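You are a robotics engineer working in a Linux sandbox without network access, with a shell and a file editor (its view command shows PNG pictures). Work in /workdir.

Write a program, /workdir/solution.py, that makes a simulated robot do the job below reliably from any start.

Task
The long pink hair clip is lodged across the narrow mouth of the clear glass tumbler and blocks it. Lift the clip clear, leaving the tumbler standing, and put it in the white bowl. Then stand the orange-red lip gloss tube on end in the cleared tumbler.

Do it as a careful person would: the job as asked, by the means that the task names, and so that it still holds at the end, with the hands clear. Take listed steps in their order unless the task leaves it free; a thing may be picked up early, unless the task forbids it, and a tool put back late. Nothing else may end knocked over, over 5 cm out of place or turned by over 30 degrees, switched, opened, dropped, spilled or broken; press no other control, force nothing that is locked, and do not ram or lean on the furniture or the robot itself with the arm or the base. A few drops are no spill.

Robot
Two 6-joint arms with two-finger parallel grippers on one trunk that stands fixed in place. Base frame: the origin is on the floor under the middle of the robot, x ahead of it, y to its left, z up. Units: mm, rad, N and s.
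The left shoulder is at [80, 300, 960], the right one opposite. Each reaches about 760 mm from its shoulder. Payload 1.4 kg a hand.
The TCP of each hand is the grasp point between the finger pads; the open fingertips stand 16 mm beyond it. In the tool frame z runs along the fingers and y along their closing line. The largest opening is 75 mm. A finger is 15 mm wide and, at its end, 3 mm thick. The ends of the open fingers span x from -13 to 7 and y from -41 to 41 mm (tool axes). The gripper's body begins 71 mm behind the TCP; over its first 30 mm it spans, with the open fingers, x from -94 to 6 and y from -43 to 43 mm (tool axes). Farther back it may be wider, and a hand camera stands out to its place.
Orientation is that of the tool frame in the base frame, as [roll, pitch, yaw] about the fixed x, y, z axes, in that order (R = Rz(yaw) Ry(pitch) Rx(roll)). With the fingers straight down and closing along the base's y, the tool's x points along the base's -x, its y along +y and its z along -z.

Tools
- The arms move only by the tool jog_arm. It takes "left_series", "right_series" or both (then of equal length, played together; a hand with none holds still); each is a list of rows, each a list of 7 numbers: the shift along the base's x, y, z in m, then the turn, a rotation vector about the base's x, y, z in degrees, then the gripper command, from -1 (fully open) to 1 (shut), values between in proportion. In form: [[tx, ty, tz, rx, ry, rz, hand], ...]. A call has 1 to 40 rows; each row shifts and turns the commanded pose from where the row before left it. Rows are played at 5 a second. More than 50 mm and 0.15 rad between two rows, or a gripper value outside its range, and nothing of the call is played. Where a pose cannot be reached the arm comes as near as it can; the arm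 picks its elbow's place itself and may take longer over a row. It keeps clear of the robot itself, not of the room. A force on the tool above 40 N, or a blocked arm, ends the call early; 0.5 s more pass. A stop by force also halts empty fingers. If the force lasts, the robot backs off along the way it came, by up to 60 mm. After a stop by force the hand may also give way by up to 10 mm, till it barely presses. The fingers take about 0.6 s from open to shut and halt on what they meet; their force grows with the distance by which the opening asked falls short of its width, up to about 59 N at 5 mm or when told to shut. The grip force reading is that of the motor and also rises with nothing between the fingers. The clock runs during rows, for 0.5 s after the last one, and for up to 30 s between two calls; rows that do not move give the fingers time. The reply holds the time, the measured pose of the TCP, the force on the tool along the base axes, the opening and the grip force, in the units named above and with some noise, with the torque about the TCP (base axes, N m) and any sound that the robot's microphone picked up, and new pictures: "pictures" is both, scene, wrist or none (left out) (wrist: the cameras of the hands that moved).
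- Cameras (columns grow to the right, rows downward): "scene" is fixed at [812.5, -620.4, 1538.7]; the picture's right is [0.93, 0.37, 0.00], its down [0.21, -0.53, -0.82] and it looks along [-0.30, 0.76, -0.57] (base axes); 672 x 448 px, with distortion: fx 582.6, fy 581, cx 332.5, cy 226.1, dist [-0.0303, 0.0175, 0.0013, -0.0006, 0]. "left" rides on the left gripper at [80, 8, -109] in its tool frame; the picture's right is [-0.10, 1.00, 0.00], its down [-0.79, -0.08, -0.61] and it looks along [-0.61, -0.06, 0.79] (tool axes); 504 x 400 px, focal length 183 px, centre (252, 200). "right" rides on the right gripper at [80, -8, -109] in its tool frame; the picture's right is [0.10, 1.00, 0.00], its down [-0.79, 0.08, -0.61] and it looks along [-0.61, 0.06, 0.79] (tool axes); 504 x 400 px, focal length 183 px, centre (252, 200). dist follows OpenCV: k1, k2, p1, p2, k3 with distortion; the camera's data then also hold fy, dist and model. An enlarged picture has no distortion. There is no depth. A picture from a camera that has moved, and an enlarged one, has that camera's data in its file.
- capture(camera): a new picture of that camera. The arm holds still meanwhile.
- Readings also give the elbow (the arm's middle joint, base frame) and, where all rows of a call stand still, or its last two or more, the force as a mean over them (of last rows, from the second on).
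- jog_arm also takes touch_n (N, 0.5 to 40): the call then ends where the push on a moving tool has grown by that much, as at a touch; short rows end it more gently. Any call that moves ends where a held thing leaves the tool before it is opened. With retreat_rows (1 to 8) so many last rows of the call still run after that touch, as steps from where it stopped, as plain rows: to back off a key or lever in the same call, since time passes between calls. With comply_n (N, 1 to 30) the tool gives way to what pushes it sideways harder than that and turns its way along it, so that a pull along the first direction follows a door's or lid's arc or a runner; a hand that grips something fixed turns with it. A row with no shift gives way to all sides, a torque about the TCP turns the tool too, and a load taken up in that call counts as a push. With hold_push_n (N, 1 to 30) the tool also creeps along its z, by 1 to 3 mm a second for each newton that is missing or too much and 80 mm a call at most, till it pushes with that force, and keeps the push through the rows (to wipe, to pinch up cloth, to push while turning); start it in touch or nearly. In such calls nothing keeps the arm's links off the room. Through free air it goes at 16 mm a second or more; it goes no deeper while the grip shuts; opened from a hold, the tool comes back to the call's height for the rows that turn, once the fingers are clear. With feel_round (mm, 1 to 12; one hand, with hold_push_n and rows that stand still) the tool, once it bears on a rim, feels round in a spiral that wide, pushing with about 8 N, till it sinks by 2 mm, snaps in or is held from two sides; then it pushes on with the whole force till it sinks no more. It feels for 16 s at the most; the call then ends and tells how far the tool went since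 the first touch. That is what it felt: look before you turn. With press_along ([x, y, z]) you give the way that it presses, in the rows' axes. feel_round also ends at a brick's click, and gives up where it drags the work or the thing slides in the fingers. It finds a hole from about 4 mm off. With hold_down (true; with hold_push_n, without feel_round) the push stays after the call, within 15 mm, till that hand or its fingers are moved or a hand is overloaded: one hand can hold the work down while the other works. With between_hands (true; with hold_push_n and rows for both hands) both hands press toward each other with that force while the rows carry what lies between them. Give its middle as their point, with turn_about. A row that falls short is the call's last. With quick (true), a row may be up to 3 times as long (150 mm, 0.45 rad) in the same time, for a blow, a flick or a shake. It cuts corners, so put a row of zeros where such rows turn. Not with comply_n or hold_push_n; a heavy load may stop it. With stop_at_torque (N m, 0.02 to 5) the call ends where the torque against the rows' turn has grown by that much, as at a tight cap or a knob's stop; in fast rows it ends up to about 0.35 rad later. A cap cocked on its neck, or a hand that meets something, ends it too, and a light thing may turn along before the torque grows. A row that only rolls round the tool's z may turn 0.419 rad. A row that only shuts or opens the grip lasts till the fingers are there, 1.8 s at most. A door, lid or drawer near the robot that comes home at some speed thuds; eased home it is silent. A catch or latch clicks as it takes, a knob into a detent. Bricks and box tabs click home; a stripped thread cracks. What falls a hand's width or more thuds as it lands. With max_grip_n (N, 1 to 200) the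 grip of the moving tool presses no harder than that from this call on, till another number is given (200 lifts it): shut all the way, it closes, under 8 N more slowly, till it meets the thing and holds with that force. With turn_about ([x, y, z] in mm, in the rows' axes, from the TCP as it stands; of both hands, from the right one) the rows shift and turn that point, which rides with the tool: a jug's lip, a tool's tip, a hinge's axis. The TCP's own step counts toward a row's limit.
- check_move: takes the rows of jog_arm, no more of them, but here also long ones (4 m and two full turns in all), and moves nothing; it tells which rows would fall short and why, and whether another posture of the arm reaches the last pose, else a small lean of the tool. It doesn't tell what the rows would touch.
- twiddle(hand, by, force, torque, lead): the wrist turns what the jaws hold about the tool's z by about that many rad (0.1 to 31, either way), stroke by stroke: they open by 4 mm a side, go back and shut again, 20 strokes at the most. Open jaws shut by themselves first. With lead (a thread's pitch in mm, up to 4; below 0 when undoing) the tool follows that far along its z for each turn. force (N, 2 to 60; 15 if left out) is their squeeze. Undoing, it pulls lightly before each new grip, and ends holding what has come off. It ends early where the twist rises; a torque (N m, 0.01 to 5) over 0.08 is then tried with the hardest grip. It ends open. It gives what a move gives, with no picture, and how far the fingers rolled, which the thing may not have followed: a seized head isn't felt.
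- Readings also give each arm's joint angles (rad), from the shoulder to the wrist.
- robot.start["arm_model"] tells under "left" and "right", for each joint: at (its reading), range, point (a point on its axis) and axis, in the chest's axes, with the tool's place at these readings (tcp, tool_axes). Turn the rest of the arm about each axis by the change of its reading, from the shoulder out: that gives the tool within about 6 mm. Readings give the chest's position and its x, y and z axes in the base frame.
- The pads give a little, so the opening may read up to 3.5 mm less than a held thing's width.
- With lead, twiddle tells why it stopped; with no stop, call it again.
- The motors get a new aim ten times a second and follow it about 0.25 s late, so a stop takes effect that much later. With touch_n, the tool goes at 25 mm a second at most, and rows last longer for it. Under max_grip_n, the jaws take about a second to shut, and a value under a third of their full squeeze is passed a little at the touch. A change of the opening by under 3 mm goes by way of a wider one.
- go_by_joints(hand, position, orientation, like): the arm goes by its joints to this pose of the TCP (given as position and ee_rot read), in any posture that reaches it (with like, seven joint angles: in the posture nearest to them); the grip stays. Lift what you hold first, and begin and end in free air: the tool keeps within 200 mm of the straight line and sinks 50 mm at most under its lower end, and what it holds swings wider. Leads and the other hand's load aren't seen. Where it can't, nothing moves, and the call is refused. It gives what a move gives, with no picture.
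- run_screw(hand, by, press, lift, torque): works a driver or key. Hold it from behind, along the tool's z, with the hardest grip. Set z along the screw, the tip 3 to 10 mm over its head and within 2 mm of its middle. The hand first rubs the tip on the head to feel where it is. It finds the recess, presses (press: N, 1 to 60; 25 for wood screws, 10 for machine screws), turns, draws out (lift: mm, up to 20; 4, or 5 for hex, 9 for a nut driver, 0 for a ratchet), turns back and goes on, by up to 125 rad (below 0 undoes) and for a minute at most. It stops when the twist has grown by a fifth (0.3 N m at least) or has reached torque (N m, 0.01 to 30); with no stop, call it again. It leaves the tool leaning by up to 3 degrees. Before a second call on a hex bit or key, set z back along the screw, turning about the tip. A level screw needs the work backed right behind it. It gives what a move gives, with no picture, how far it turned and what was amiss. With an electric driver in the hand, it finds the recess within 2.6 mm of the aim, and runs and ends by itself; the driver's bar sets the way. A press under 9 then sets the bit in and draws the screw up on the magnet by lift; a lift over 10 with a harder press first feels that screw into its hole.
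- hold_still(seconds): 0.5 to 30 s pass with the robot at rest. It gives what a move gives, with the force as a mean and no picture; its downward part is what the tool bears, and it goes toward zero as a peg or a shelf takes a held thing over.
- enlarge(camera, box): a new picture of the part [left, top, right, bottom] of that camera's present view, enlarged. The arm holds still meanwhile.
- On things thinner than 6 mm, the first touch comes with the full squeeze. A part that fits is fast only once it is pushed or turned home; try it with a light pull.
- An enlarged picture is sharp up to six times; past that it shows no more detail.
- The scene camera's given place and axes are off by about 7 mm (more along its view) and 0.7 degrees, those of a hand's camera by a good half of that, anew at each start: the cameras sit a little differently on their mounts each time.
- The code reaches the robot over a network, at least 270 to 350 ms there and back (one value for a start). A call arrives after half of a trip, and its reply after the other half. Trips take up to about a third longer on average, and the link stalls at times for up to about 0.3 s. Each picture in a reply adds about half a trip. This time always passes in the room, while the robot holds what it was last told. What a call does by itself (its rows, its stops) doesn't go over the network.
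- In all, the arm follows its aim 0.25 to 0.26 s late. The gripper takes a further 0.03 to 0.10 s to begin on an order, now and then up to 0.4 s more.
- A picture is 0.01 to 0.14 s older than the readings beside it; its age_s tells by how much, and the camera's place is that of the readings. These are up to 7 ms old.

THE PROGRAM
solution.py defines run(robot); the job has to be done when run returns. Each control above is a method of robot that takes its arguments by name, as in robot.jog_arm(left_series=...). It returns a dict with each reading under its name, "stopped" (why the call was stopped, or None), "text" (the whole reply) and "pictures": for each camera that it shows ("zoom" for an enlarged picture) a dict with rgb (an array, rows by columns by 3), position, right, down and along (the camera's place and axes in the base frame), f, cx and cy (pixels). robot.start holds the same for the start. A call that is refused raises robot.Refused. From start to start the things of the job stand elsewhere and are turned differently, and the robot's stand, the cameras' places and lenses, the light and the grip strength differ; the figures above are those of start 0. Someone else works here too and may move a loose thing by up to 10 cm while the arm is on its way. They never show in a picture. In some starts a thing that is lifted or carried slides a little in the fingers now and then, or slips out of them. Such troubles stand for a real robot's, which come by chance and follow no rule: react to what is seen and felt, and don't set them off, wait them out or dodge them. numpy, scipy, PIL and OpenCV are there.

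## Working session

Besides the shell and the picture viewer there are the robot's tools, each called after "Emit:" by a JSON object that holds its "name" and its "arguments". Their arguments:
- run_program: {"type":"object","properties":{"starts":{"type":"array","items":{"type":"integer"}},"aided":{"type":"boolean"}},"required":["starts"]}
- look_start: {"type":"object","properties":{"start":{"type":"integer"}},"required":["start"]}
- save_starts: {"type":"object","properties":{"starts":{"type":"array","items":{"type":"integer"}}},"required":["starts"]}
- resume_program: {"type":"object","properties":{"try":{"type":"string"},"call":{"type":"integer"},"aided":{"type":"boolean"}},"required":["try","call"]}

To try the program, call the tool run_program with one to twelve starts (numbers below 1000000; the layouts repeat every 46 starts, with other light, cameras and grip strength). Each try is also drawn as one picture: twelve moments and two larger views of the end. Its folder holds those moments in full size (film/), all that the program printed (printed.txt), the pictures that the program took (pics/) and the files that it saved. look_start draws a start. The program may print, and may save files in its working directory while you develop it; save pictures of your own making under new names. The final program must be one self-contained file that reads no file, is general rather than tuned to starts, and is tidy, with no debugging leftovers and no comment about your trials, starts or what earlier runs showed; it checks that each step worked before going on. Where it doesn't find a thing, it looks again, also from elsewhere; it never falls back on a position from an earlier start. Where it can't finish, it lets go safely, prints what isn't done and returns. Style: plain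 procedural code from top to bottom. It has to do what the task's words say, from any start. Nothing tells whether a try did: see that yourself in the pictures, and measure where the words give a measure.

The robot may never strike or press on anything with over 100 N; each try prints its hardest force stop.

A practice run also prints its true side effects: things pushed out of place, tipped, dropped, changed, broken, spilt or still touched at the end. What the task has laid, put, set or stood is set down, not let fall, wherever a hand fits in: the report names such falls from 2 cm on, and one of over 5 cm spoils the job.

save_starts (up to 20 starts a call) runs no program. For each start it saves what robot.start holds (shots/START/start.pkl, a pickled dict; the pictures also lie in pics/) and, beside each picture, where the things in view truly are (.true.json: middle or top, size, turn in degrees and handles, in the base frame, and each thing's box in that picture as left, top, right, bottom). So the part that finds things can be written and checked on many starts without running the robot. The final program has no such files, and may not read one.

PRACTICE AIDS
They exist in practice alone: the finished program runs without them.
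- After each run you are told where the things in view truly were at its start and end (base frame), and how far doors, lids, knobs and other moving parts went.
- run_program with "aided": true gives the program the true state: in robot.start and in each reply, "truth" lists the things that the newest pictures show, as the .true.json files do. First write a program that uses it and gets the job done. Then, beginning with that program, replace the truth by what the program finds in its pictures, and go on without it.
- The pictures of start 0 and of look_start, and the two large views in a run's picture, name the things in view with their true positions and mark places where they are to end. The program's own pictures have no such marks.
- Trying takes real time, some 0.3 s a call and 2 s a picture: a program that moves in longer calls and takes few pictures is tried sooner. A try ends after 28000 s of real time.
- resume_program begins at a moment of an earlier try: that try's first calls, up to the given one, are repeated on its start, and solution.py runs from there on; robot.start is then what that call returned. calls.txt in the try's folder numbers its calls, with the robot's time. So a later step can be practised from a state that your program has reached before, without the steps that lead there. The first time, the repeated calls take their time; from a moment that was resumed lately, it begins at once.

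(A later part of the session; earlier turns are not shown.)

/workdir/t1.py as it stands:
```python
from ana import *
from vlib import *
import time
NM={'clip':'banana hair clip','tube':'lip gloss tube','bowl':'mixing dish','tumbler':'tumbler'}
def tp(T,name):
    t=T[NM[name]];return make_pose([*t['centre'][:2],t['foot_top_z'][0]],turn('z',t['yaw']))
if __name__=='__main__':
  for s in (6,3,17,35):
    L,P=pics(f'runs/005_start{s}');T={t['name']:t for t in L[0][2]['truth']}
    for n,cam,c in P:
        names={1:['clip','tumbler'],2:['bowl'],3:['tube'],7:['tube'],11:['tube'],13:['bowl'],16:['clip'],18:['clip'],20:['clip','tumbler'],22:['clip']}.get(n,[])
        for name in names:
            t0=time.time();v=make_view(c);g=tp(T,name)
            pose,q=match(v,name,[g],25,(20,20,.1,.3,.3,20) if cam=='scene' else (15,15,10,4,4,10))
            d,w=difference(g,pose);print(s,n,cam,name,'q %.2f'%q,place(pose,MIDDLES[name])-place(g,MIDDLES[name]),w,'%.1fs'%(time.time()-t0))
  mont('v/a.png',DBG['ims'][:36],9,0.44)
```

```bash
cd /workdir && cat src/50_look.py src/55_find.py
```

```text
# ---------------------------------------------------------------- looking

def middle_of(job, name):
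    return place(job["things"][name], MIDDLES[name])


def enlarged(job, source, camera, points, margin):
    """An enlarged picture round the points, with margin mm to spare; None if they are out of view."""
    if in_picture(camera, points).mean() < 0.2:
        return None
    pixels = np.clip(project(camera, points), 0, camera["size"])
    spare = margin * pixels_per_mm(camera, points.mean(0))
    half = camera["size"] * np.clip(((np.ptp(pixels, axis=0) / 2 + spare) / camera["size"]).max(),
                                    1 / 12, 0.499)
    centre = np.clip((pixels.min(0) + pixels.max(0)) / 2, half + 0.01, camera["size"] - half - 0.01)
    box = np.r_[centre - half, centre + half].tolist()
    return job["robot"].enlarge(camera=source, box=box)["pictures"]["zoom"]


def scene_view(job, points=None, margin=0.0):
    """A new view from the fixed camera: all of it, or the part round some points."""
    first = job["robot"].start["pictures"]["scene"]
    pose = shifted(camera_pose(first), job["scene shift"])
    if points is None:
        picture = job["robot"].capture(camera="scene")["pictures"]["scene"]
    else:
        picture = enlarged(job, "scene", make_camera(first, pose), points, margin)
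    return picture and make_view(picture, pose, job["greys"]["scene"])


def hand_view(job, hand, points=None, margin=0.0):
    """A new view from a hand's camera: all of it, or the part round some points."""
    pose = tool_pose(job, hand) @ job["mounts"][hand]
    if points is None:
        picture = job["robot"].capture(camera=hand)["pictures"][hand]
    else:
        camera = make_camera(job["robot"].start["pictures"][hand], pose)
        picture = enlarged(job, hand, camera, points, margin)
    return picture and make_view(picture, pose, job["greys"][hand])


def outline_of(name, pose):
    return place(pose, np.vstack(OUTLINES[name]))


def at_rest(name, pose):
    """The pose stood straight or laid flat about its middle, and the height where that middle must be.

    None and None if the thing neither stands nor lies on the counter.
    """
    middle, level = place(pose, MIDDLES[name]), support_of(name, pose)
    if level is not None:
        heading = np.degrees(np.arctan2(-pose[0, 1], pose[1, 1]))
        return make_pose(middle - MIDDLES[name], turn("z", heading)), level + MIDDLES[name][2]
    if name in SOLIDS:
        axis = pose[:3, 1 if name == "clip" else 2]
        flat = nudged(pose, np.r_[0, 0, 0, np.degrees(axis[2]) * np.cross(UP, axis)], MIDDLES[name])
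        rise = place(flat, SOLIDS[name])[:, 2].min() - COUNTER
        if abs(axis[2]) < 0.25 and abs(rise) < 20:
            return flat, middle[2] - rise
    return None, None


def support_of(name, pose):
    """Height of the level surface on which the thing stands upright; None if it lies or leans."""
    levels = (COUNTER, COUNTER + (TUMBLER_HEIGHT if name == "clip" else 0))
    level = min(levels, key=lambda height: abs(height - pose[2, 3]))
    return level if lean(pose) < 11 and abs(level - pose[2, 3]) < 30 else None


def leeway(job, source, name):
    """How far off a camera may show an unmoved thing: the less, the more it has seen along with others."""
    sites = {each: {sighting["site"] for sighting in job["sightings"] if sighting["source"] == each}
             for each in ("scene", *SIDES)}
    shared = [len(seen & sites[source]) for seen in sites.values() if job["site of"].get(name) in seen]
    return (70, 30, 16)[min(max(shared, default=0), 2)]


def note_sighting(job, source, name, pose):
    """Keep a sighting of a thing at rest, and work out anew how far off arms and fixed camera are."""
    middle, (rest, height) = place(pose, MIDDLES[name]), at_rest(name, pose)
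    site = job["site of"].get(name)
    if site is None or length(middle[:2] - job["sites"][site]) > leeway(job, source, name):
        job["site of"][name] = len(job["sites"])
        job["sites"].append(middle[:2])
    sighting = {"source": source, "name": name, "site": job["site of"][name], "height": height,
                "up": rest[2, :3]}
    if source == "scene":
        sighting["seen"] = middle - job["scene shift"]
    else:
        sighting.update(read=read_pose(job, source), seen=np.linalg.inv(tool_pose(job, source)) @ pose)
    job["sightings"].append(sighting)
    calibrate(job)


def calibrate(job):
    """Fit the joints' offsets and the fixed camera's shift to all the sightings."""
    spread = np.r_[np.tile((0.8, 1.5, 1.5, 2, 2, 2.5), 2), 15, 15]

    def misfit(values):
        offsets, sites = dict(zip(SIDES, values[:12].reshape(2, 6))), values[14:].reshape(-1, 2)
        misses = [values[:14] / spread]
        for sighting in job["sightings"]:
            source, name, site = sighting["source"], sighting["name"], sites[sighting["site"]]
            if source == "scene":
                misses.append((sighting["seen"][:2] + values[12:14] - site) / 3.5)
                continue
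            tool = with_offsets(source, sighting["read"], offsets[source])
            pose = tool @ sighting["seen"]
            middle = place(pose, MIDDLES[name])
            miss = middle - (*site, sighting["height"])
            ray = middle - place(tool, job["mounts"][source][:3, 3])
            miss = miss - 0.4 * ray * (miss @ ray) / (ray @ ray)
            doubt = np.radians({"clip": 3.5, "tube": 1.8}.get(name, 1.2))
            misses += [miss / (1.5 + 0.006 * length(ray)), pose[:2, :3] @ sighting["up"] / doubt]
        return np.concatenate(misses)

    values = np.r_[job["offsets"]["left"], job["offsets"]["right"], job["scene shift"][:2],
                   np.ravel(job["sites"])]
    miss = misfit(values)
    slope = np.column_stack([misfit(values + step) - miss for step in np.eye(len(values)) * 0.1]) / 0.1
    weight = np.ones(len(miss))
    for _ in range(5):
        change = np.linalg.lstsq(slope * weight[:, None], -miss * weight, rcond=None)[0]
        weight[14:] = (1 + ((miss + slope @ change)[14:] / 2.5) ** 2) ** -0.5
    values = values + change
    for name in job["things"]:
        drift = change[12:].reshape(-1, 2)[job["site of"].get(name, -1) + 1]
        job["things"][name] = shifted(job["things"][name], (*drift, 0))
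    job["offsets"] = dict(zip(SIDES, values[:12].reshape(2, 6)))
    job["scene shift"], job["sites"] = np.r_[values[12:14], 0], list(values[14:].reshape(-1, 2))


def accept(job, source, name, pose, learn=True):
    """Take a pose seen by a camera as the place of the thing."""
    def frame():
        return make_pose(job["scene shift"]) if source == "scene" else tool_pose(job, source)

    if source == "scene":
        job["scene spots"][name] = (pose[:3, 3] - job["scene shift"])[:2]
    rest = at_rest(name, pose)[0]
    if rest is not None and not in_vessel(job, name, pose):
        middle = place(np.linalg.inv(frame()) @ pose, MIDDLES[name])
        if learn:
            note_sighting(job, source, name, pose)
        pose = shifted(rest, place(frame(), middle) - place(rest, MIDDLES[name]))
    job["things"][name] = pose
    debug_thing(job, source, name)  # DEBUG


def in_vessel(job, name, pose):
    """The name of the vessel that holds the clip or the tube at this pose, if any."""
    if name in SOLIDS:
        points = place(pose, SOLIDS[name])
        for vessel, radius, height in (("bowl", BOWL_RADIUS - 22, BOWL_HEIGHT - 3),
                                       ("tumbler", TUMBLER_RADIUS - 3, TUMBLER_HEIGHT - 30)):
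            if (vessel in job["things"] and points[:, 2].min() < job["things"][vessel][2, 3] + height
                    and length(points.mean(0)[:2] - job["things"][vessel][:2, 3]) < radius):
                return vessel
    return None


# ---------------------------------------------------------------- finding

FAIR_FIT = {"clip": 0.55, "tube": 0.6, "bowl": 0.45, "tumbler": 0.33}


def view_from(job, source, points=None, margin=0.0):
    if source == "scene":
        return scene_view(job, points, margin)
    return hand_view(job, source, points, margin)


def fit_of(job, source, name, slack, learn=True):
    """Look for a thing within slack mm of where it is thought to be, and take over a fair fit."""
    pose = job["things"][name]
    level = support_of(name, pose) if not in_vessel(job, name, pose) else None
    wide = max(3.0, slack / 2)
    if source != "scene":
        spread = (wide, wide, min(wide, 12), *((4, 4, 10) if learn or level is None else (2, 2, 3)))
    elif level is None:
        spread = (wide, wide, 1, 4, 4, 10)
    else:
        pose, spread = shifted(pose, UP * (level - pose[2, 3])), (wide, wide, 0.1, 0.3, 0.3, 20)
    view = view_from(job, source, outline_of(name, pose), slack + 8)
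    if view is None:
        return 0.0
    pose, quality = match(view, name, [pose], slack, spread)
    if quality >= FAIR_FIT[name]:
        accept(job, source, name, pose, learn)
    return quality


def look(job, source, name, slack, learn=True):
    """Whether a camera shows the thing within slack mm of where it was thought to be."""
    return fit_of(job, source, name, slack, learn) >= FAIR_FIT[name]


def attitudes(job, name, view, pixel):
    """Ways in which a thing seen at a pixel may rest, as height of the support, pitch and roll."""
    ways = {"clip": [(floor, 0, roll) for roll in (0, 92, -105) for floor in (TUMBLER_HEIGHT, 0)],
            "tube": [(0, 0, 0), (0, 90, 0)]}[name]
    for vessel, floor, pitch in (("bowl", BOWL_FLOOR + 6, 25), ("tumbler", TUMBLER_FLOOR, 62)):
        if vessel in job["things"]:
            axis = job["things"][vessel][:2, 3]
            if length(back_project(view, pixel, COUNTER + floor + 35)[:2] - axis) < 50:
                if name == "clip":
                    ways += [(floor, *way) for way in grid((-pitch, pitch), (0, 90, -90, 180))]
                else:
                    ways = [(floor, 0, 0), (floor, 85 - pitch, 0)] + ways
    return ways


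def foot_first(view, pose):
    """A lying tube's pose, turned end for end if its beige foot shows at the other end."""
    def beige_share(each):
        saturation = sample(view["saturation"], project(view, place(each, foot)))
        return ((saturation > 0.12) & (saturation < 0.48)).mean()

    foot = grid((-6, 0, 6), (-6, 0, 6), (2, 6, 10, 14))
    return max(pose, pose @ make_pose((0, 0, TUBE_LENGTH + TUBE_FOOT), turn("x", 180)), key=beige_share)


def identify(job, view, name, spot, height_spread):
    """The pose of a thing that shows at a spot, however it rests there, and how well it fits."""
    middle = np.array(MIDDLES[name])
    if name not in SOLIDS:
        tipping = 0.3 * height_spread
        return match(view, name, [make_pose(spot - middle)], 125 if name == "tumbler" else 30,
                     (60, 60, height_spread, tipping, tipping, 20))
    pixel, best = project(view, spot), (None, 0.0)
    for floor, pitch, roll in attitudes(job, name, view, pixel):
        rotation = turn("XY", (pitch, roll))
        height = COUNTER + floor - ((SOLIDS[name] - middle) @ rotation[2]).min()
        headings = [0] if name == "tube" and pitch == 0 else range(0, 360, 30)
        guesses = [make_pose(back_project(view, pixel, height) - each @ middle, each)
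                   for each in (turn("z", heading) @ rotation for heading in headings)]
        tipping = 8 if pitch or roll else 0.3 * height_spread
        spread = (20, 20, height_spread, tipping, tipping, 20)
        pose, quality = match(view, name, guesses, 75, spread)
        if name == "tube" and pitch == 90:
            pose, quality = match(view, name, [foot_first(view, pose)], 15, spread)
        if quality > best[1] + 0.05:
            best = (pose, quality)
        if quality > 0.8:
            break
    return best


def search(job, source, name):
    """Search all that a camera shows for a thing. True if it is found."""
    if name == "tumbler":
        known = [job["things"][each][:2, 3] for each in ("tumbler", "clip") if each in job["things"]]
        spots = [np.r_[spot, COUNTER + MIDDLES[name][2]] for spot in known]
    elif name == "bowl":
        spots = pale_round_spots(view_from(job, source))
    else:
        spots = coloured_spots(view_from(job, source), name, COUNTER + 60)[:3]
    for spot in spots:
        view = view_from(job, source, spot[None], 165 if name == "tumbler" else 85)
        if view is not None:
            pose, quality = identify(job, view, name, spot, 0.5 if source == "scene" else 12)
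            if quality >= FAIR_FIT[name] and in_work_area(pose[:3, 3]):
                accept(job, source, name, pose)
                return True
    return False


def take_viewpoint(job, hand, point, distance=190):
    """Bring a hand's camera to look down on a point, past what the hand holds. False if it can't."""
    asides = (-0.5, 0.5) if job["held"][hand] else (0,)
    heading, tilt, away, aside = grid(np.arange(-40, 41, 20), np.arange(0, 61, 5),
                                      distance + np.arange(0, 481, 20), asides).T
    rotation = pointing(bearing(hand, point) + heading, tilt)
    sight = np.column_stack([np.full(len(aside), -0.25), aside, np.ones(len(aside))])
    sight = job["mounts"][hand][:3, 3] + sight * (away / length(sight))[:, None]
    poses = make_pose(point - (rotation @ sight[..., None])[..., 0], rotation)
    cost = (posture_cost(job, hand, poses) + away / 120 + abs(tilt - 30) / 40 + abs(heading) / 60
            + shortfall(poses[:, 2, 3], COUNTER + 175, COUNTER + 150))
    fine = np.isfinite(cost)
    eyes = place(poses[fine], job["mounts"][hand][:3, 3])
    lines = point + (eyes - point)[:, None] * np.linspace(0.15, 0.8, 14)[:, None]
    aimed_at = [name for name in job["things"] if length((middle_of(job, name) - point)[:2]) < 35]
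    cost[fine] += (3 * shortfall(free_room(job, hand, poses[fine]), 45, 20)
                   + np.clip(1 - gap(job, lines, ("counter", *aimed_at)) / 20, 0, 1))
    return bool(np.isfinite(cost.min())) and travel(job, hand, poses[cost.argmin()])


def find(job, name):
    """Find a thing with the fixed camera or else, from several places, with a hand's."""
    if search(job, "scene", name):
        return
    last_seen = [middle_of(job, each) for each in (name, "clip") if each in job["things"]][:1]
    for point in last_seen + list(grid([640], (220, 0, -200, 400), [COUNTER + 50])):
        hand = "left" if point[1] > -60 else "right"
        if take_viewpoint(job, hand, point, 290):
            if search(job, hand, name) or search(job, "scene", name):
                return
    raise RuntimeError(f"the {name} is nowhere to be seen")


def inspect(job, hand, name):
    """Take a close look at a thing with the hand that is to work on it."""
    for _ in range(3):
        before = middle_of(job, name)
        take_viewpoint(job, hand, before)
        if look(job, hand, name, np.clip(leeway(job, hand, name), 28, 55)):
            return
        if not search(job, hand, name):
            find(job, name)
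        elif length(middle_of(job, name) - before) < 60:
            return
    raise RuntimeError(f"the {hand} hand's camera does not make out the {name}")


def look_under_clip(job, source):
    """If the clip lies at the height of the tumbler's rim, see just where that is under it."""
    clip = job["things"]["clip"]
    if support_of("clip", clip) != COUNTER + TUMBLER_HEIGHT:
        return False
    centred = job["things"]["tumbler"] = shifted(clip, -UP * TUMBLER_HEIGHT)
    view = view_from(job, source, outline_of("tumbler", centred), 20)
    if view is not None:
        view["covered"] = silhouette(view, OUTLINES["clip"], clip)
        pose, quality = match(view, "tumbler", [centred], 10, (5, 5, 0.5, 1, 1, 3))
        if quality >= FAIR_FIT["tumbler"]:
            accept(job, source, "tumbler", pose, learn=False)
    return True


def calibrate_mount(job, hand):
    """Measure where a hand's camera sits, from its view of the empty fingers."""
    for tilt in (5, 15, -5):
        job["opening"][hand] = 46.0
        travel(job, hand, make_pose((420, 300 * SIDES[hand], COUNTER + 200), pointing(0, tilt)))
        tool, opening = tool_pose(job, hand), job["reading"][hand + "_grip_width"]
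        view = hand_view(job, hand, place(tool, finger_pair(finger((15.5, -25)), opening)), 10)
        mount, quality = match_fingers(view, tool, opening)
        debug(job, "mount", hand, mount[:3, 3], quality)  # DEBUG
        if quality > 0.5:
            job["mounts"][hand] = mount
            break
    job["ready"].add(hand)


def still_there(job, hand, name):
    """Whether a vessel is seen to stand where it did, while a hand waits above it."""
    def shift_seen(source, slack):
        before, earlier = job["things"][name], job["scene spots"].get(name, np.inf)
        if not look(job, source, name, slack, learn=False):
            return None
        shift = length(job["things"][name][:2, 3] - before[:2, 3])
        if source == "scene":
            shift = min(shift, 2 * length(job["scene spots"][name] - earlier))
        if source != hand and shift < 12:
            job["things"][name] = before
        return shift

    for source, slack in ((hand, 14), ("scene", 14), ("scene", 125), (OTHER[hand], 25)):
        if source == OTHER[hand] and take_viewpoint(job, source, middle_of(job, name), 330):
            for landmark in set(job["things"]) - {name}:
                if not in_vessel(job, landmark, job["things"][landmark]):
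                    look(job, source, landmark, 55)
        shift = shift_seen(source, slack)
        if shift is not None:
            return shift < 12
    return False
```

```bash
cd /workdir && cat src/60_plan.py
```

```text
# ---------------------------------------------------------------- planning

APPROACH = 78.0


def straddle(name, around, pitch, skew, flip, along, bite):
    """Tool poses in a thing's frame with a finger on each side of it, and its width between them.

    The fingers come from the side given by around, lean along the thing by pitch, stand askew to
    it by skew, meet it at the place along its length and reach past its middle line by bite.
    """
    frame = turn("YZ", np.column_stack([around, skew]))
    rotation = turn("x", pitch[:, None]) @ pointing(90 + flip, 0)
    overhang = -(rotation[:, 2] @ finger([15.5]).T).min(1)
    position = np.outer(along, (0, 1, 0)) + frame[..., 2] * (overhang - bite)[:, None]
    lengthwise = make_pose(MIDDLES[name]) if name == "clip" else make_pose(rotation=turn("x", 90))
    poses = lengthwise @ make_pose(position, frame @ rotation)
    x, y, z = np.moveaxis(place(np.linalg.inv(poses), SOLIDS[name]), -1, 0)
    between = np.where((x < 12) & (z < 20) & (x > z - 45), y, 0)
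    low, high = between.min(1), between.max(1)
    return shifted(poses, poses[:, :3, 1] * ((low + high) / 2)[:, None]), high - low


def clip_grips():
    """Grips on the clip. They reach well past its plate: held by its combs alone, it falls open."""
    def plate_edge(around):
        return np.maximum(14 * np.cos(np.radians(around)) - 11 * abs(np.sin(np.radians(around))), 0)

    common = (np.arange(-85, 86, 10), (0, 180), (-22, -11, 0, 11, 22))
    from_above = grid(np.arange(-52.5, 53, 7.5), np.arange(-21, 22, 7), (14, 9), *common)
    at_full_stretch = grid((-60, -52.5, 52.5, 60), (-7, 0, 7), [5], *common)
    on_the_counter = grid([0], [0], [-1], *common)
    from_a_side = grid(np.add.outer((90, 270), np.arange(-20, 21, 10)).ravel(), np.arange(-24, 25, 12),
                       (3, 9), *common)
    from_below = grid((160, 180, 200), [0], (8, 14), *common)
    options = np.vstack([from_above, at_full_stretch, on_the_counter, from_a_side, from_below])
    around, skew, past, pitch, flip, along = options.T
    squared = np.where(around <= 60, 0, np.round(around / 90) * 90)
    # Pads that meet the plate's edge and the top of the clasp wedge the clip instead of squaring it.
    wedging = np.interp(around - squared, (-45, -30, 45, 55), (1, 0, 0, 1))
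    poses, width = straddle("clip", around, pitch, skew, flip, along, plate_edge(around) + past)
    holds, _ = straddle("clip", squared, pitch, 0 * skew, flip, along, plate_edge(squared) + past)
    cost = (((around - squared) / 22) ** 2 + (skew / 12) ** 2 + (along / 16) ** 2 + (pitch / 70) ** 6
            + (14 - past) / 3.5 + 3 * (around > 60) + 5 * wedging)
    grips = {"pose": poses, "hold": holds, "cost": cost, "least width": np.where(past > 0, 17.5, 14),
             "opening": width + 22 - np.minimum(abs(around - squared), 45) / 4}
    return {key: np.concatenate([grips[key], more]) for key, more in clip_pinches().items()}


def clip_pinches():
    """Grips with the fingertips on one end of the clip's plate, should it stand in the tumbler."""
    options = grid((-24, -12, 0, 12, 24), (-24, -12, 0, 12, 24), np.arange(0, 360, 10), (0, 180),
                   (-39, -32, 32, 39))
    options = options[np.sin(np.radians(options[:, 2])) * options[:, 4] <= 0]
    around, skew, _, flip, along = options.T
    poses, holds = (make_pose(np.outer(along, (0, 1, 0)) + UP * 3.5,
                              turn("YZX", options[:, :3] * kept) @ pointing(90 + flip, 0))
                    @ make_pose((1, 0, -8.5)) for kept in ((1, 1, 1), (0, 0, 1)))
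    askew = np.hypot(around, skew)
    return {"pose": poses, "hold": holds, "cost": abs(along) / 4 + (askew / 14) ** 2,
            "least width": np.full(len(options), 17.5), "opening": 35 + askew / 4}


def tube_grips():
    """Grips on the tube's upper half, best with some of its length to spare should it slide down."""
    options = grid(np.arange(0, 360, 10), np.arange(-60, 61, 5), [0], (0, 180),
                   (66, 76, 84, 91, 98), (4, 9, 17))
    poses, width = straddle("tube", *options.T)
    pitch, along, bite = options[:, (1, 4, 5)].T
    return {"pose": poses, "hold": poses, "opening": width + 26, "least width": width - 8,
            "cost": abs(along - 82) / 12 + ((17 - bite) / 6) ** 2 + abs(pitch + 35) / 60}


def way_out(poses):
    """The direction in which open fingers leave a thing: back and up, between their pads."""
    x, z = np.minimum(poses[..., 2, 0], 0), np.minimum(poses[..., 2, 2] - 0.6, -0.1)
    way = poses[..., :3, 0] * x[..., None] + poses[..., :3, 2] * z[..., None]
    return way / length(way)[..., None]


def hoist_for(job, name, pose):
    """How far a thing has to rise from this pose to be clear of what is round it."""
    vessel = in_vessel(job, name, pose)
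    if vessel is None:
        return 35.0
    return middle_of(job, vessel)[2] + 22 - place(pose, SOLIDS[name])[:, 2].min()


def station_cost(job, hand, name, poses, openings, hoists, base):
    """Base plus the cost of taking or leaving a thing with the tool at each of these poses."""
    openings, hoists, cost = (np.broadcast_to(each, poses.shape[:-2]).astype(float)
                              for each in (openings, hoists, base))

    def on_the_way(some):
        raised = shifted(poses[some], np.outer(hoists[some], UP))
        backed = shifted(poses[some], APPROACH * way_out(poses[some]))
        return (strain(hand, raised) + posture_cost(job, hand, backed)) / 2

    def fingers(some):
        points = place(poses[some], finger_pair(FINGER_POINTS, openings[some]))
        barred = through_a_wall(job, np.stack(np.split(points, 2, -2))).any(0)
        return (7 * shortfall(gap(job, points, (name, "counter")), 8, -1.2)
                + shortfall(points[..., 2].min(-1) - COUNTER, 3, 0) + np.where(barred, np.inf, 0))

    for extra in (lambda some: posture_cost(job, hand, poses[some]), on_the_way, fingers):
        left = np.argwhere(np.isfinite(cost))
        for some in np.array_split(left, len(left) // 3000 + 1):
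            cost[tuple(some.T)] += extra(tuple(some.T))
    return cost


def turned_round(poses, name, spots, step):
    """The poses with their middles over each of the spots, turned about the vertical in steps."""
    centred = shifted(poses, -place(poses, MIDDLES[name]) * (1, 1, 0))
    frames = make_pose(np.asarray(spots)[:, None] * (1, 1, 0),
                       turn("z", np.arange(0, 360, step)[:, None]))
    return (frames.reshape(-1, 4, 4) @ centred[:, None]).reshape(-1, 4, 4)


def bowl_rests():
    """Poses of the clip slanting into a bowl at the origin, one end over the rim, or just above that."""
    (radii, heights), half = WALLS["bowl"][0].T, WALLS["bowl"][1]
    rests = []
    for slant, roll in grid((-40, -31, -22, -12, 12, 22, 31, 40), (-90, -60, -30, -15, 0, 15, 30, 60, 90)):
        rotation = turn("XY", (slant, roll))
        offsets = grid(np.arange(-8, 9, 2), [8 * np.sign(slant)], [0])
        points = (SOLIDS["clip"] - MIDDLES["clip"]) @ rotation.T + offsets[:, None]
        radius = length(points[..., :2])
        under = np.where(radius < BOWL_RADIUS + 2, np.interp(radius + half, radii, heights) + half, 0)
        needed = (under - points[..., 2]).max(1)
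        middle = offsets[needed.argmin()] + UP * needed.min()
        rests += [make_pose(middle + UP * above - rotation @ MIDDLES["clip"], rotation)
                  for above in (0, 7, 14)]
    return np.array(rests)


def final_poses(job, name):
    """Poses in which the clip may be left in the bowl, or the tube in the tumbler, with costs."""
    vessel = job["things"][GOALS[name]][:3, 3]
    if name == "tube":
        rests = make_pose(UP * TUMBLER_FLOOR)[None]
    else:
        rests = bowl_rests()
    poses = (make_pose(vessel, turn("z", np.arange(0, 360, 10)[:, None])) @ rests[:, None])
    poses = poses.reshape(-1, 4, 4)
    height = place(poses, MIDDLES[name])[:, 2]
    fall = height - height.min()
    return poses, fall / 5 + np.maximum(fall - 17, 0) + 2 * abs(poses[:, 2, 0])


def hoists_for(job, name, poses):
    return np.array([hoist_for(job, name, pose) for pose in poses])


def plan_transfer(job, name, start, targets, target_costs):
    """The cheapest hand, grip and target for carrying a thing from one pose to one of several."""
    grips, hoists, best = job["grips"][name], hoists_for(job, name, targets), {"cost": np.inf}
    costs = grips["cost"]
    if in_vessel(job, name, start):
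        fingers = place(start @ grips["pose"], finger_pair(finger((15.5, 6, -4)), grips["opening"]))
        costs = np.where(through_a_wall(job, fingers - UP * 7), np.inf, costs)
    for hand in SIDES:
        taking = station_cost(job, hand, name, start @ grips["pose"], grips["opening"],
                              hoist_for(job, name, start), costs)
        order = np.argsort(taking)[:np.isfinite(taking).sum()]
        order = order[np.sort(np.unique(grips["hold"][order].round(2), True, axis=0)[1])]
        for some in np.array_split(order, len(order) // 20 + 1):
            base = taking[some, None] + target_costs
            total = station_cost(job, hand, name, targets @ grips["hold"][some, None], 44, hoists,
                                 np.where(base < best["cost"], base, np.inf))
            if total.min(initial=np.inf) < best["cost"]:
                row, column = np.unravel_index(total.argmin(), total.shape)
                best = {key: values[some[row]] for key, values in grips.items()}
                best.update(cost=total.min(), hand=hand, target=targets[column])
    return best


def counter_poses(job, name, start, anyhow=False):
    """Poses in which a thing may be left on bare counter for a new grip, with costs."""
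    spots = grid(np.arange(560, 690, 32), np.arange(-160, 360, 40), [COUNTER])
    view = scene_view(job)
    pixels = project(view, spots[:, None] + grid(np.arange(-40, 41, 10), np.arange(-40, 41, 10), [0]))
    bare = (sample(view["saturation"], pixels) < 0.2) & (abs(sample(view["value"], pixels) - 1) < 0.5)
    tips = grid((0, -20, 20), (0, -45, 45, -90, 90)) if name == "clip" else grid((0, 90), (0,))
    ways = np.concatenate([make_pose(rotation=turn("XY", tips if anyhow else [(0, 0)])), [start]])
    ways = ways[:len(ways) - (support_of(name, start) is not None)]
    ways = shifted(ways, np.outer(COUNTER - place(ways, SOLIDS[name])[..., 2].min(-1), UP))
    poses = turned_round(ways, name, spots, 20)
    costs = np.tile(np.repeat(5 * (1 - bare.mean(1)) + length(spots - start[:3, 3]) / 250, 18), len(ways))
    costs += 3 * shortfall(gap(job, place(poses, SOLIDS[name]), (name, "counter")), 70, 25)
    return poses[np.isfinite(costs)], costs[np.isfinite(costs)]


def onward_costs(job, name, poses):
    """About what it costs to carry a thing to its vessel from each of these poses on the counter."""
    grips = {key: values[::11 if name == "tube" else 59] for key, values in job["grips"][name].items()}
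    finals, final_costs = (each[::1 if name == "tube" else 7] for each in final_poses(job, name))
    least = np.full(len(poses), np.inf)
    for hand in SIDES:
        leaving = station_cost(job, hand, name, finals @ grips["hold"][:, None], 44,
                               hoists_for(job, name, finals), final_costs).min(1) + grips["cost"]
        for index in np.flatnonzero(np.isfinite(leaving)):
            base = np.where(leaving[index] < least, leaving[index], np.inf)
            least = np.minimum(least, station_cost(job, hand, name, poses @ grips["pose"][index],
                                                   grips["opening"][index], 35, base))
    return least


def nearest_hand(job, name):
    return min(SIDES, key=lambda hand: length(middle_of(job, name) - arm_base(hand)))


def plan_move(job, name):
    """How to get a thing into its vessel: at once or, where that is out of reach, by way of the counter."""
    start = job["things"][name]
    plan = dict(plan_transfer(job, name, start, *final_poses(job, name)), vessel=GOALS[name])
    if plan["cost"] > (5 if name == "tube" else 25):
        poses, costs = counter_poses(job, name, start)
        costs = costs + onward_costs(job, name, poses) + 2.5
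        if np.isfinite(costs.min()):
            some = np.argsort(costs)[:min(400, np.isfinite(costs).sum())]
            relay = plan_transfer(job, name, start, poses[some], costs[some])
            if relay["cost"] < plan["cost"]:
                plan = dict(relay, vessel=None, places=(poses[some], costs[some]))
    if not np.isfinite(plan["cost"]):
        plan["hand"] = nearest_hand(job, name)
        return plan  # DEBUG
    debug_plan(job, name, plan)  # DEBUG
    return plan
```

```bash
cd /workdir && cat src/70_act.py; cat dev/dbg.py dev/drop.py; cat build.py brief.sh
```

```text
# ---------------------------------------------------------------- handling

SQUEEZE = {"clip": 25.0, "tube": 30.0}


def withdraw(job, hand):
    """Draw the open fingers back from whatever they are round, the soft joints' play taken up first."""
    for _ in range(4):
        before = tool_pose(job, hand)
        glide(job, hand, shifted(before, UP * 8))
        if tool_pose(job, hand)[2, 3] > before[2, 3] + 1.5:
            break
    tool = tool_pose(job, hand)
    return glide(job, hand, shifted(tool, APPROACH * way_out(tool)))


def park(job, hand):
    rest = make_pose((370, 320 * SIDES[hand], COUNTER + 200), pointing(0, 5))
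    if length(tool_pose(job, hand)[:3, 3] - rest[:3, 3]) > 40:
        travel(job, hand, rest)


def let_go(job, hand):
    """Open the fingers a little and draw them away."""
    name, in_hand = job["held"][hand]
    job["held"][hand], job["things"][name] = None, tool_pose(job, hand) @ in_hand
    set_opening(job, hand, min(job["reading"][hand + "_grip_width"] + 20, WIDEST))
    jog(job, hand, np.zeros((2, 6)))
    debug_truth(job, name, "released")  # DEBUG
    withdraw(job, hand)


def check_hold(job, hand, *others):
    """Measure how the thing now sits in the fingers. False if it has left them.

    others are further ways in which it may sit there without having slid.
    """
    name, before = job["held"][hand]
    jog(job, hand, np.zeros((2, 6)))
    if job["reading"][hand + "_grip_width"] < 4:
        return False
    swings = list(make_pose(rotation=turn("y", [[0], [-20], [20], [-45], [45]])) @ before)
    view = hand_view(job, hand, outline_of(name, tool_pose(job, hand) @ swings).reshape(-1, 3), 20)
    view, in_hand, to_beat = dict(view, pose=job["mounts"][hand]), before, 0.4
    unmoved = [([pose], 12, (2, 1, 2, 2, 4, 2)) for pose in (before, *others)]
    slid = ([before], 45, (10, 1, 10, 2, 5, 2))
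    swung = (swings, 55, (10, 1, 10, 2, 10, 2))
    for guesses, slack, spread in (*unmoved, slid, swung):
        pose, quality = match(view, name, guesses, slack, spread)
        if quality > to_beat:
            in_hand = pose
        if quality > to_beat or slack < 45:
            to_beat = max(to_beat, quality + 0.15)
    # Smaller turns than this are within the error of the fit.
    if name == "tube" and lean(np.linalg.inv(before) @ in_hand) < 7:
        in_hand = shifted(before, place(in_hand, MIDDLES[name]) - place(before, MIDDLES[name]))
    job["held"][hand] = (name, in_hand)
    debug_held(job, hand, before, to_beat - 0.15)  # DEBUG
    return True


def check_lean(job, hand):
    """Correct the held tube's lean by the fixed camera, which sees it from another side."""
    name, in_hand = job["held"][hand]
    tool = tool_pose(job, hand)
    pose = tool @ in_hand
    view = scene_view(job, outline_of(name, pose), 30)
    if view is not None:
        seen, quality = match(view, name, [pose], 25, (10, 10, 10, 5, 5, 1))
        if quality > 0.7:
            ray = (pose[:3, 3] - view["pose"][:3, 3]) @ pose[:3, :3] * (1, 1, 0)
            axis = pose[:3, :3] @ ray / length(ray)
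            turned = nudged(tool, np.r_[0, 0, 0, axis * (difference(pose, seen)[1] @ axis)])
            job["held"][hand] = (name, np.linalg.inv(tool) @ turned @ in_hand)
        debug_held(job, hand, in_hand, quality)  # DEBUG


def avoid_grip(job, name, plan):
    """Make a grip that has failed, and those like it, less attractive."""
    grips = job["grips"][name]
    change = (grips["pose"] - plan["pose"]) * (1, 1, 1, 1 / 25)
    grips["cost"] = grips["cost"] + 2 * (length(change.reshape(-1, 16)) < 0.4)


def close_in(job, hand, goals):
    """Go through poses that lie close together, making up for the joints' lag at each.

    False if something holds the hand up; the push is then taken off again.
    """
    behind = np.zeros(6)
    for goal in goals:
        if not settle(job, hand, goal, tries=1):
            return False
        behind += np.concatenate(difference(goal, tool_pose(job, hand)))
        debug(job, "  in", difference(goal, tool_pose(job, hand))[0] @ goal[:3, :3])  # DEBUG
        if behind[:3] @ way_out(goal) > 27:
            pieces = int(length(behind) / 8) + 1
            jog(job, hand, [behind / pieces] * pieces)
            return False
    return True


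def pick_up(job, name, plan):
    """Close in on a thing by the hand's camera, grip it and lift it. False if that fails."""
    hand = plan["hand"]

    def station(distance):
        goal = job["things"][name] @ plan["pose"]
        return shifted(goal, distance * way_out(goal))

    job["opening"][hand] = plan["opening"]
    if not (travel(job, hand, station(APPROACH)) and look(job, hand, name, 20)
            and settle(job, hand, station(APPROACH), 7)):
        return False
    if not (close_in(job, hand, [station(distance) for distance in (57, 45, 32, 18)])
            and fit_of(job, hand, name, 8, learn=False) > 0.35
            and close_in(job, hand, [station(-job["deeper"])] * 4)
            and tool_pose(job, hand)[2, 3] < station(0)[2, 3] + 5):
        print(f"The fingers did not get round the {name}.")
        avoid_grip(job, name, plan)
        withdraw(job, hand)
        return False
    debug_truth(job, name, "before closing", hand, station(0))  # DEBUG
    set_opening(job, hand, 0.0, max_grip_n=SQUEEZE[name])
    pose, tool, width = job["things"].pop(name), tool_pose(job, hand), job["reading"][hand + "_grip_width"]
    job["held"][hand] = (name, np.linalg.inv(tool) @ pose)
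    job["site of"].pop(name, None)
    debug(job, "closed", width, job["reading"][hand + "_grip_force"])  # DEBUG
    if width < plan["least width"]:
        print(f"The fingers have no proper hold on the {name}.")
        job["deeper"] = min(job["deeper"] + 3, 6)
        avoid_grip(job, name, plan)
        let_go(job, hand)
        return False
    job["deeper"] = 0
    settle(job, hand, shifted(tool, UP * hoist_for(job, name, pose)), 6)
    if name == "clip" and width < 23.5:
        job["held"][hand] = (name, np.linalg.inv(plan["hold"]))
        check_hold(job, hand, np.linalg.inv(tool) @ pose)
    return True


def release_pose(job, plan, firmness):
    """Where the tool has to be to leave what it holds, and how high above that it can arrive.

    The greater the firmness, the more it keeps to the target that was chosen before.
    """
    hand = plan["hand"]
    name, in_hand = job["held"][hand]
    targets, costs = final_poses(job, name) if plan["vessel"] else plan["places"]
    tools, hoists = targets @ np.linalg.inv(in_hand), hoists_for(job, name, targets)
    astray = length((targets[:, :3, :3] - plan["target"][:3, :3]).reshape(-1, 9))
    costs = station_cost(job, hand, name, tools, job["reading"][hand + "_grip_width"] + 20, hoists,
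                         costs + firmness * astray)
    debug(job, "release cost", costs.min())  # DEBUG
    if not np.isfinite(costs.min()):
        return None, None
    plan["target"] = targets[costs.argmin()]
    return tools[costs.argmin()], hoists[costs.argmin()]


def lower(job, hand, goal, beyond):
    """Go down to a pose, and up to beyond mm on, till the hand stalls, and ease off the push.

    False if it stalls too high.
    """
    height, lost = tool_pose(job, hand)[2, 3] - goal[2, 3], -20.0
    while height > -beyond and lost < (8 if height < 12 else 25):
        step = np.clip(height - 9, 3.5, 35)
        if not glide(job, hand, shifted(goal, UP * (height - step))):
            return False
        sunk = height - (tool_pose(job, hand)[2, 3] - goal[2, 3])
        height, lost = height - sunk, lost + step - sunk if abs(sunk) < 0.4 * step else 0.0
        debug(job, "  down", step, difference(goal, tool_pose(job, hand))[0])  # DEBUG
    if lost > 4:
        glide(job, hand, shifted(tool_pose(job, hand), UP * (lost - 4)))
    return height < 15


def carry(job, plan):
    """Carry what the hand holds over its place, make sure of that place and lower it there.

    False if the thing is still in the air and in the fingers.
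    """
    hand, vessel = plan["hand"], plan["vessel"]
    name, sure = job["held"][hand][0], False
    for attempt in range(7):
        if not check_hold(job, hand):
            print(f"The {name} has slipped out of the fingers.")
            return True
        if sure and name == "tube":
            check_lean(job, hand)
        goal, hoist = release_pose(job, plan, 2 + 3 * attempt ** 2)
        if goal is None:
            break
        above = shifted(goal, UP * hoist)
        shift, spin = difference(tool_pose(job, hand), above)
        if sure and length(shift) < 55 and length(spin) < 15:
            if settle(job, hand, above, 5) and lower(job, hand, goal, 3 if name == "clip" else 10):
                debug_truth(job, name, "down", hand, goal)  # DEBUG
                return True
            settle(job, hand, above, 6)
            sure = False
        elif travel(job, hand, shifted(above, UP * 28)):
            sure = vessel is None or still_there(job, hand, vessel)
            if not sure:
                print(f"The {vessel} is not seen where it stood; looking for it.")
                park(job, OTHER[hand])
                inspect(job, hand, vessel)
    return False


def put_aside(job, hand):
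    """Leave what the hand holds on bare counter."""
    name, in_hand = job["held"][hand]
    print(f"Setting the {name} down on the counter.")
    pose = tool_pose(job, hand) @ in_hand
    plan = {"hand": hand, "vessel": None, "target": pose, "places": counter_poses(job, name, pose, True)}
    if not carry(job, plan):
        tool = tool_pose(job, hand)
        lowest = place(tool @ job["held"][hand][1], SOLIDS[name])[:, 2].min()
        lower(job, hand, shifted(tool, UP * (COUNTER - lowest)), 10)
    let_go(job, hand)


# ---------------------------------------------------------------- the job

STEPS = {"clip": "the hair clip is not in the bowl",
         "tube": "the lip gloss tube does not stand in the tumbler"}


def clip_shows_in_bowl(job, source):
    bowl = job["things"]["bowl"]
    view = view_from(job, source, outline_of("bowl", bowl), 10)
    if view is None:
        return False
    middle = silhouette(view, [circle(BOWL_RADIUS - 20, BOWL_HEIGHT)], bowl)
    debug(job, "pink share", source, colour_mask(view, "clip")[middle > 0].mean(), debug_error("clip", job["things"]["clip"]))  # DEBUG
    return (colour_mask(view, "clip") * middle).sum() > 0.1 * middle.sum()


def is_done(job, hand, name):
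    """Look whether the clip shows in the middle of the bowl, or the tube upright in the tumbler."""
    if name == "clip":
        inspect(job, hand, "bowl")
        return clip_shows_in_bowl(job, hand)
    inspect(job, hand, "tube")
    inspect(job, hand, "tumbler")
    return in_vessel(job, name, job["things"][name]) == "tumbler" and lean(job["things"][name]) < 10


def bring(job, name):
    """Get a thing into its vessel, and see that it is there."""
    for _ in range(8):
        plan = plan_move(job, name)
        hand = plan["hand"]
        park(job, OTHER[hand])
        if hand not in job["ready"]:
            calibrate_mount(job, hand)
        if plan["vessel"]:
            inspect(job, hand, plan["vessel"])
        inspect(job, hand, name)
        holder = in_vessel(job, name, job["things"][name])
        if holder and look(job, hand, holder, 28):
            look(job, hand, name, 28)
        elif name == "clip":
            look_under_clip(job, hand)
        plan = plan_move(job, name)
        if not np.isfinite(plan["cost"]):
            raise RuntimeError(f"neither hand can take the {name} and reach the {GOALS[name]} with it")
        if plan["hand"] == hand and pick_up(job, name, plan):
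            if carry(job, plan):
                let_go(job, hand)
            else:
                put_aside(job, hand)
            if plan["vessel"] and is_done(job, hand, name):
                return
        inspect(job, hand, name)
    raise RuntimeError(f"the {name} would not go into the {GOALS[name]}")


def begin(robot):
    """All that the program knows about the robot and the things."""
    job = {"robot": robot, "reading": robot.start, "things": {}, "sightings": [], "sites": [], "site of": {},
           "scene spots": {}, "scene shift": np.zeros(3), "offsets": {hand: np.zeros(6) for hand in SIDES},
           "opening": dict.fromkeys(SIDES, WIDEST), "held": dict.fromkeys(SIDES), "ready": set(),
           "greys": {source: [] for source in ("scene", *SIDES)}, "deeper": 0,
           "grips": {"clip": clip_grips(), "tube": tube_grips()}}
    job["mounts"] = {hand: np.linalg.inv(read_pose(job, hand)) @ camera_pose(robot.start["pictures"][hand])
                     for hand in SIDES}
    return job


def run(robot):
    robot = debug_robot(robot)  # DEBUG
    job, left_to_do = begin(robot), list(STEPS)
    try:
        for hand in SIDES:
            park(job, hand)
        for name in ("bowl", "tube", "clip"):
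            find(job, name)
        if not look_under_clip(job, "scene"):
            find(job, "tumbler")
        for name in STEPS:
            bring(job, name)
            left_to_do.remove(name)
        for hand in SIDES:
            park(job, hand)
        if not (clip_shows_in_bowl(job, "scene") or is_done(job, nearest_hand(job, "bowl"), "clip")):
            left_to_do.append("clip")
            bring(job, "clip")
            left_to_do.remove("clip")
    except (RuntimeError, robot.Refused) as trouble:
        print(f"Stopping: {trouble}.")
    for hand in SIDES:
        if job["held"][hand]:
            put_aside(job, hand)
        park(job, hand)
    for name in left_to_do:
        print(f"Not done: {STEPS[name]}.")
    if not left_to_do:
        print("The hair clip lies in the bowl and the lip gloss tube stands in the tumbler.")


import pickle, time, types
DBG = {"ims": [], "n": 0, "save": True, "truth": {}, "calls": 0, "log": [], "t": 0}
np.set_printoptions(suppress=True, linewidth=200, precision=1)
TRUE_NAMES = {'clip': 'banana hair clip', 'tube': 'lip gloss tube', 'bowl': 'mixing dish', 'tumbler': 'tumbler'}
TRUE_MID = {'clip': 9.5, 'tube': 30, 'bowl': 23, 'tumbler': 46}
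def debug(job, *a):
    line = "[%d %.0fs] " % (DBG["calls"], DBG["t"]) + " ".join("%.2f" % x if isinstance(x, float) else str(x) for x in a)
    if DBG["save"]: open("debug.txt", "a").write(line + "\n")
    else: print(line)
def debug_match(view, name, pose, pixels, quality, parts=None):
    im = np.ascontiguousarray(np.asarray(view["rgb"])[..., ::-1]).copy()
    cs = cv2.findContours(silhouette(view, parts or OUTLINES[name], pose), cv2.RETR_EXTERNAL, cv2.CHAIN_APPROX_NONE)[0]
    cv2.drawContours(im, cs, -1, (0, 255, 0), 1)
    for u, v in pixels: cv2.circle(im, (int(round(u)), int(round(v))), 1, (255, 0, 0), -1)
    if im.shape[1] < 600: im = im[::-1, ::-1].copy()
    else: im = cv2.resize(im, (504, 336), interpolation=cv2.INTER_AREA)
    DBG["n"] += 1; DBG["q"] = quality
    cv2.putText(im, "%d c%d %s %.2f" % (DBG["n"], DBG["calls"], name, quality), (4, 28), 0, 1.0, (0, 255, 255), 2)
    if DBG["save"]:
        cv2.imwrite("fit_%03d.jpg" % DBG["n"], im)
        if quality < FAIR_FIT.get(name, 0): debug(None, "   poor fit", DBG["n"], name, float(quality))
    else: DBG["ims"].append(im)
def debug_robot(robot):
    def note(name, k, r):
        DBG["t"] = r.get("time_s", DBG["t"])
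        DBG["now"] = {t["name"]: t for t in r.get("truth", [])}
        DBG["truth"].update(DBG["now"])
        DBG["log"].append((DBG["calls"], name, k, {a: b for a, b in r.items() if a != "pictures"}))
        pickle.dump(DBG["log"], open("log.pkl", "wb"))
    def wrap(name):
        def call(**k):
            r = getattr(robot, name)(**k); DBG["calls"] += 1; note(name, k, r); return r
        return call
    note("start", {}, robot.start)
    global match
    inner = match
    def logged(view, name, guesses, slack, spread, *more):
        out = inner(view, name, guesses, slack, spread, *more)
        DBG.setdefault("matches", []).append(dict(n=DBG["n"], call=DBG["calls"], pose=view["pose"], name=name, guesses=guesses, slack=slack, spread=spread, more=more, out=out))
        pickle.dump(DBG["matches"], open("matches.pkl", "wb"))
        return out
    match = logged
    return types.SimpleNamespace(start=robot.start, Refused=robot.Refused, **{n: wrap(n) for n in ("jog_arm", "capture", "enlarge", "hold_still", "go_by_joints", "check_move")})
def debug_error(name, pose):
    t = DBG.get("now", {}).get(TRUE_NAMES[name])
    s = "at %s lean %.1f" % (place(pose, (0, 0, TRUE_MID[name])).round(), lean(pose))
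    if t:
        s += " err %s true tilt %s foot %s" % (place(pose, (0, 0, TRUE_MID[name])) - t["centre"], t["tilt"], t["foot_top_z"][0])
        if name == "clip": s += " dyaw %.0f" % ((np.degrees(np.arctan2(pose[1, 0], pose[0, 0])) - t["yaw"] + 180) % 360 - 180)
    return s
def debug_thing(job, source, name):
    debug(job, "fit", DBG["n"], source, name, float(DBG["q"]), debug_error(name, job["things"][name]))
def debug_held(job, hand, old, quality):
    name, new = job["held"][hand]
    debug(job, "held", DBG["n"], float(quality), "w", job["reading"][hand + "_grip_width"], "moved", place(new, MIDDLES[name]) - place(old, MIDDLES[name]), difference(old, new)[1], debug_error(name, tool_pose(job, hand) @ new))
def debug_truth(job, name, text, hand=None, goal=None):
    if not DBG["truth"]: return
    pose = job["things"].get(name)
    if pose is None: pose = tool_pose(job, hand) @ job["held"][hand][1]
    v = scene_view(job, outline_of(name, pose), 30)
    if v: debug_match(v, name, pose, [], 9)
    debug(job, text, DBG["n"], debug_error(name, pose), *(("off goal", *difference(goal, tool_pose(job, hand))) if hand else ()))
def debug_plan(job, name, p):
    def desc(P): return 'tilt %.0f side %.0f bend %.0f' % (np.degrees(np.arccos(-P[2, 2])), np.degrees(np.arcsin(P[2, 1])), joints_for(p["hand"], P)[2])
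    g = p["pose"]
    debug(job, "PLAN", name, p["hand"], p["vessel"], float(p["cost"]), "open %.0f" % p["opening"], g[:3, 3].round(), desc(job["things"][name] @ g), "|", desc(p["target"] @ p["hold"]), p["target"][:3, 3].round(), np.degrees(np.arcsin(p['target'][2, :2])).round())


MODES = {(611, 231): "A", (562, 296): "B", (511, 209): "C", (627, 255): "D", (571, 181): "E", (577, 246): "B2", (620, 338): "C2", (574, 325): "D2", (531, 269): "A", (665, 277): "A", (521, 244): "D3", (513, 97): "B"}
_pick_up, _let_go = pick_up, let_go
def mode():
    c = {t["name"]: t for t in DBG["log"][0][3]["truth"]}["tumbler"]["centre"]
    return None if DBG.get("dropped") else MODES.get((int(c[0]), int(c[1])))
def pick_up(job, name, plan):
    ok = _pick_up(job, name, plan); m = mode(); hand = plan["hand"]
    if ok and m and m[0] in {"clip": "ABC", "tube": "D"}[name]:
        DBG["dropped"] = True
        tool = tool_pose(job, hand); pose = tool @ job["held"][hand][1]
        if m[0] == "B":
            goals = [nudged(tool, np.r_[0, 0, -8, pose[:3, 0] * a]) for a in (50, -50)]
            settle(job, hand, min(goals, key=lambda g: strain(hand, g)), 3)
        if m[0] == "C": settle(job, hand, shifted(tool, (20, -48, -20) if m == "C" else (45, -20, -20)), 4)
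        if m[0] == "D": settle(job, hand, nudged(tool, np.r_[0, 0, -15, {"D": (-22, 0, 0), "D2": (0, -22, 0), "D3": (12, 18, 0)}[m]]), 4)
        set_opening(job, hand, 60); jog(job, hand, np.zeros((4, 6)))
        glide(job, hand, shifted(tool_pose(job, hand), (-30, 0, 60))); set_opening(job, hand, 0)
        debug(job, "DROPPED", m)
    return ok
def let_go(job, hand):
    if mode() == "E" and job["held"][hand][0] == "tube":
        DBG["dropped"] = True
        settle(job, hand, nudged(tool_pose(job, hand), np.r_[0, 12, 8, -17, 0, 0]), 2)
    _let_go(job, hand)
import glob,sys,re
s=''.join(open(f).read() for f in sorted(glob.glob('/workdir/src/*.py')))
if 'final' in sys.argv: s=''.join(l for l in s.splitlines(True) if '# DEBUG' not in l)
else: s+=open('/workdir/dev/dbg.py').read()+''.join(open(f).read() for f in sys.argv[1:])
open('/workdir/solution.py','w').write(s);compile(s,'solution.py','exec');print(len(s.splitlines()),'lines')
# usage: brief.sh run start...
r=$1; shift
for s in "$@"; do echo == $s; grep -E "PLAN|closed|held|] down|pink|before closing" runs/${r}_start$s/debug.txt | sed -E 's/ at \[[^]]*\]//; s/ +/ /g; s/\[ /[/g' | cut -c1-140; done
```

```bash
cd /workdir && cat t10.py; cat t6.py; cat ed.py 2>/dev/null || python3 -c "import ed; print(open(ed.__file__).read())"; ls runs | tail -30
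```

```text
from t6 import *
from collections import Counter
print(Counter(tuple(mk(i)['things']['tube'][:2,3].astype(int).tolist()) for i in range(40)))
def mkset(skews,alongs,bites,play,astep=10,pstep=5):
    o=grid(np.arange(-60,61,astep),np.arange(-70,71,pstep),skews,(0,180),alongs,bites)
    p,w=straddle('tube',*o.T);return {'pose':p,'opening':w+play}
sets={'now':mkset([0],(66,98),(4,9),26),'ends':mkset([0],(12,60,104),(4,9),26),'narrow':mkset([0],(12,60,104),(4,9),12),'skew':mkset((-36,-18,0,18,36),(12,60,104),(4,),12)}
rng=np.random.default_rng(0);res={k:[] for k in sets}
for n in range(120):
    job=mk(n%40);del job['things']['clip'];foot=job['things']['tube'][:3,3]+(*rng.normal(size=2)*12,14)
    R=turn('ZX',(rng.uniform(0,360),-90));st=make_pose(foot-R[:,2]*10,R);job['things']['tube']=st
    assert (st@sets['now']['pose'])[:,2,2].mean()<0
    for k,g in sets.items():
        res[k].append(min(station_cost(job,h,'tube',st@g['pose'],g['opening'],35,np.where(g['opening']>75,np.inf,0)).min() for h in SIDES))
for k in res: print(k,np.isfinite(res[k]).mean(),(np.array(res[k])<4).mean())
from t1 import *
from kin import truth
import sys
t0=time.time();G={'clip':clip_grips(),'tube':tube_grips()};print([len(g['pose']) for g in G.values()],time.time()-t0)
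def mk(i):
    T=truth(i)
    job={'grips':G,'things':{n:tp(T,n) for n in NM if NM[n] in T},'offsets':{h:np.zeros(6) for h in SIDES},'held':dict.fromkeys(SIDES),'reading':{}}
    job['things'].setdefault('tube',make_pose((690,-70,820)))
    for h in SIDES: job['reading'].update({h+'_position':[300,400*SIDES[h]*3,1030],h+'_ee_rot':[np.pi,0,np.pi],h+'_grip_width':46})
    return job
def desc(h,P):
    j=joints_for(h,P);return 'tilt %3.0f side %3.0f bend %3.0f'%(np.degrees(np.arccos(-P[2,2])),np.degrees(np.arcsin(P[2,1])),j[2])
if __name__=='__main__':
  for i in map(int,sys.argv[2:]) if sys.argv[2:] else range(40):
    job=mk(i);name=sys.argv[1]
    if name=='tube': del job['things']['clip']
    t0=time.time();st=job['things'][name];p=plan_transfer(job,name,st,*final_poses(job,name))
    if np.isfinite(p['cost']):
        g=p['pose'];print(i,p['hand'],'%.1f w%.0f'%(p['cost'],p['opening']),g[:3,3].round(),'skew %.0f'%np.degrees(np.arcsin(g[1,1])),desc(p['hand'],st@g),'|',desc(p['hand'],p['target']@p['hold']),np.degrees(np.arcsin(p['target'][2,:2])).round(),'h%.0f'%(place(p.get('target',st),MIDDLES[name])[2]-820),'%.0fs'%(time.time()-t0))
    else: print(i,'none','h%.0f'%(place(p.get('target',st),MIDDLES[name])[2]-820),'%.0fs'%(time.time()-t0))
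import glob
def rep(old,new):
    hits=[f for f in glob.glob('/workdir/src/*.py')+['/workdir/dev/dbg.py'] if old in open(f).read()]
    assert len(hits)==1 and open(hits[0]).read().count(old)==1,(hits,old)
    s=open(hits[0]).read();open(hits[0],'w').write(s.replace(old,new))
def fn(name,new):
    """replace a whole function"""
    import re
    for f in glob.glob('/workdir/src/*.py'):
        s=open(f).read();m=re.search(r'^def %s\(.*?(?=\n\n\n|\Z)'%name,s,re.S|re.M)
        if m: open(f,'w').write(s[:m.start()]+new.strip('\n')+(s[m.end():] or '\n'));return
    raise KeyError(name)
012_start67
012_start68
012_start69
012_start71
012_start72
012_start74
013_start11
013_start14
013_start17
013_start18
013_start19
013_start22
013_start23
013_start25
014_start11
014_start14
014_start17
014_start18
014_start19
014_start20
014_start21
014_start28
015_start17
015_start18
015_start21
015_start26
015_start30
015_start31
015_start33
015_start34
```

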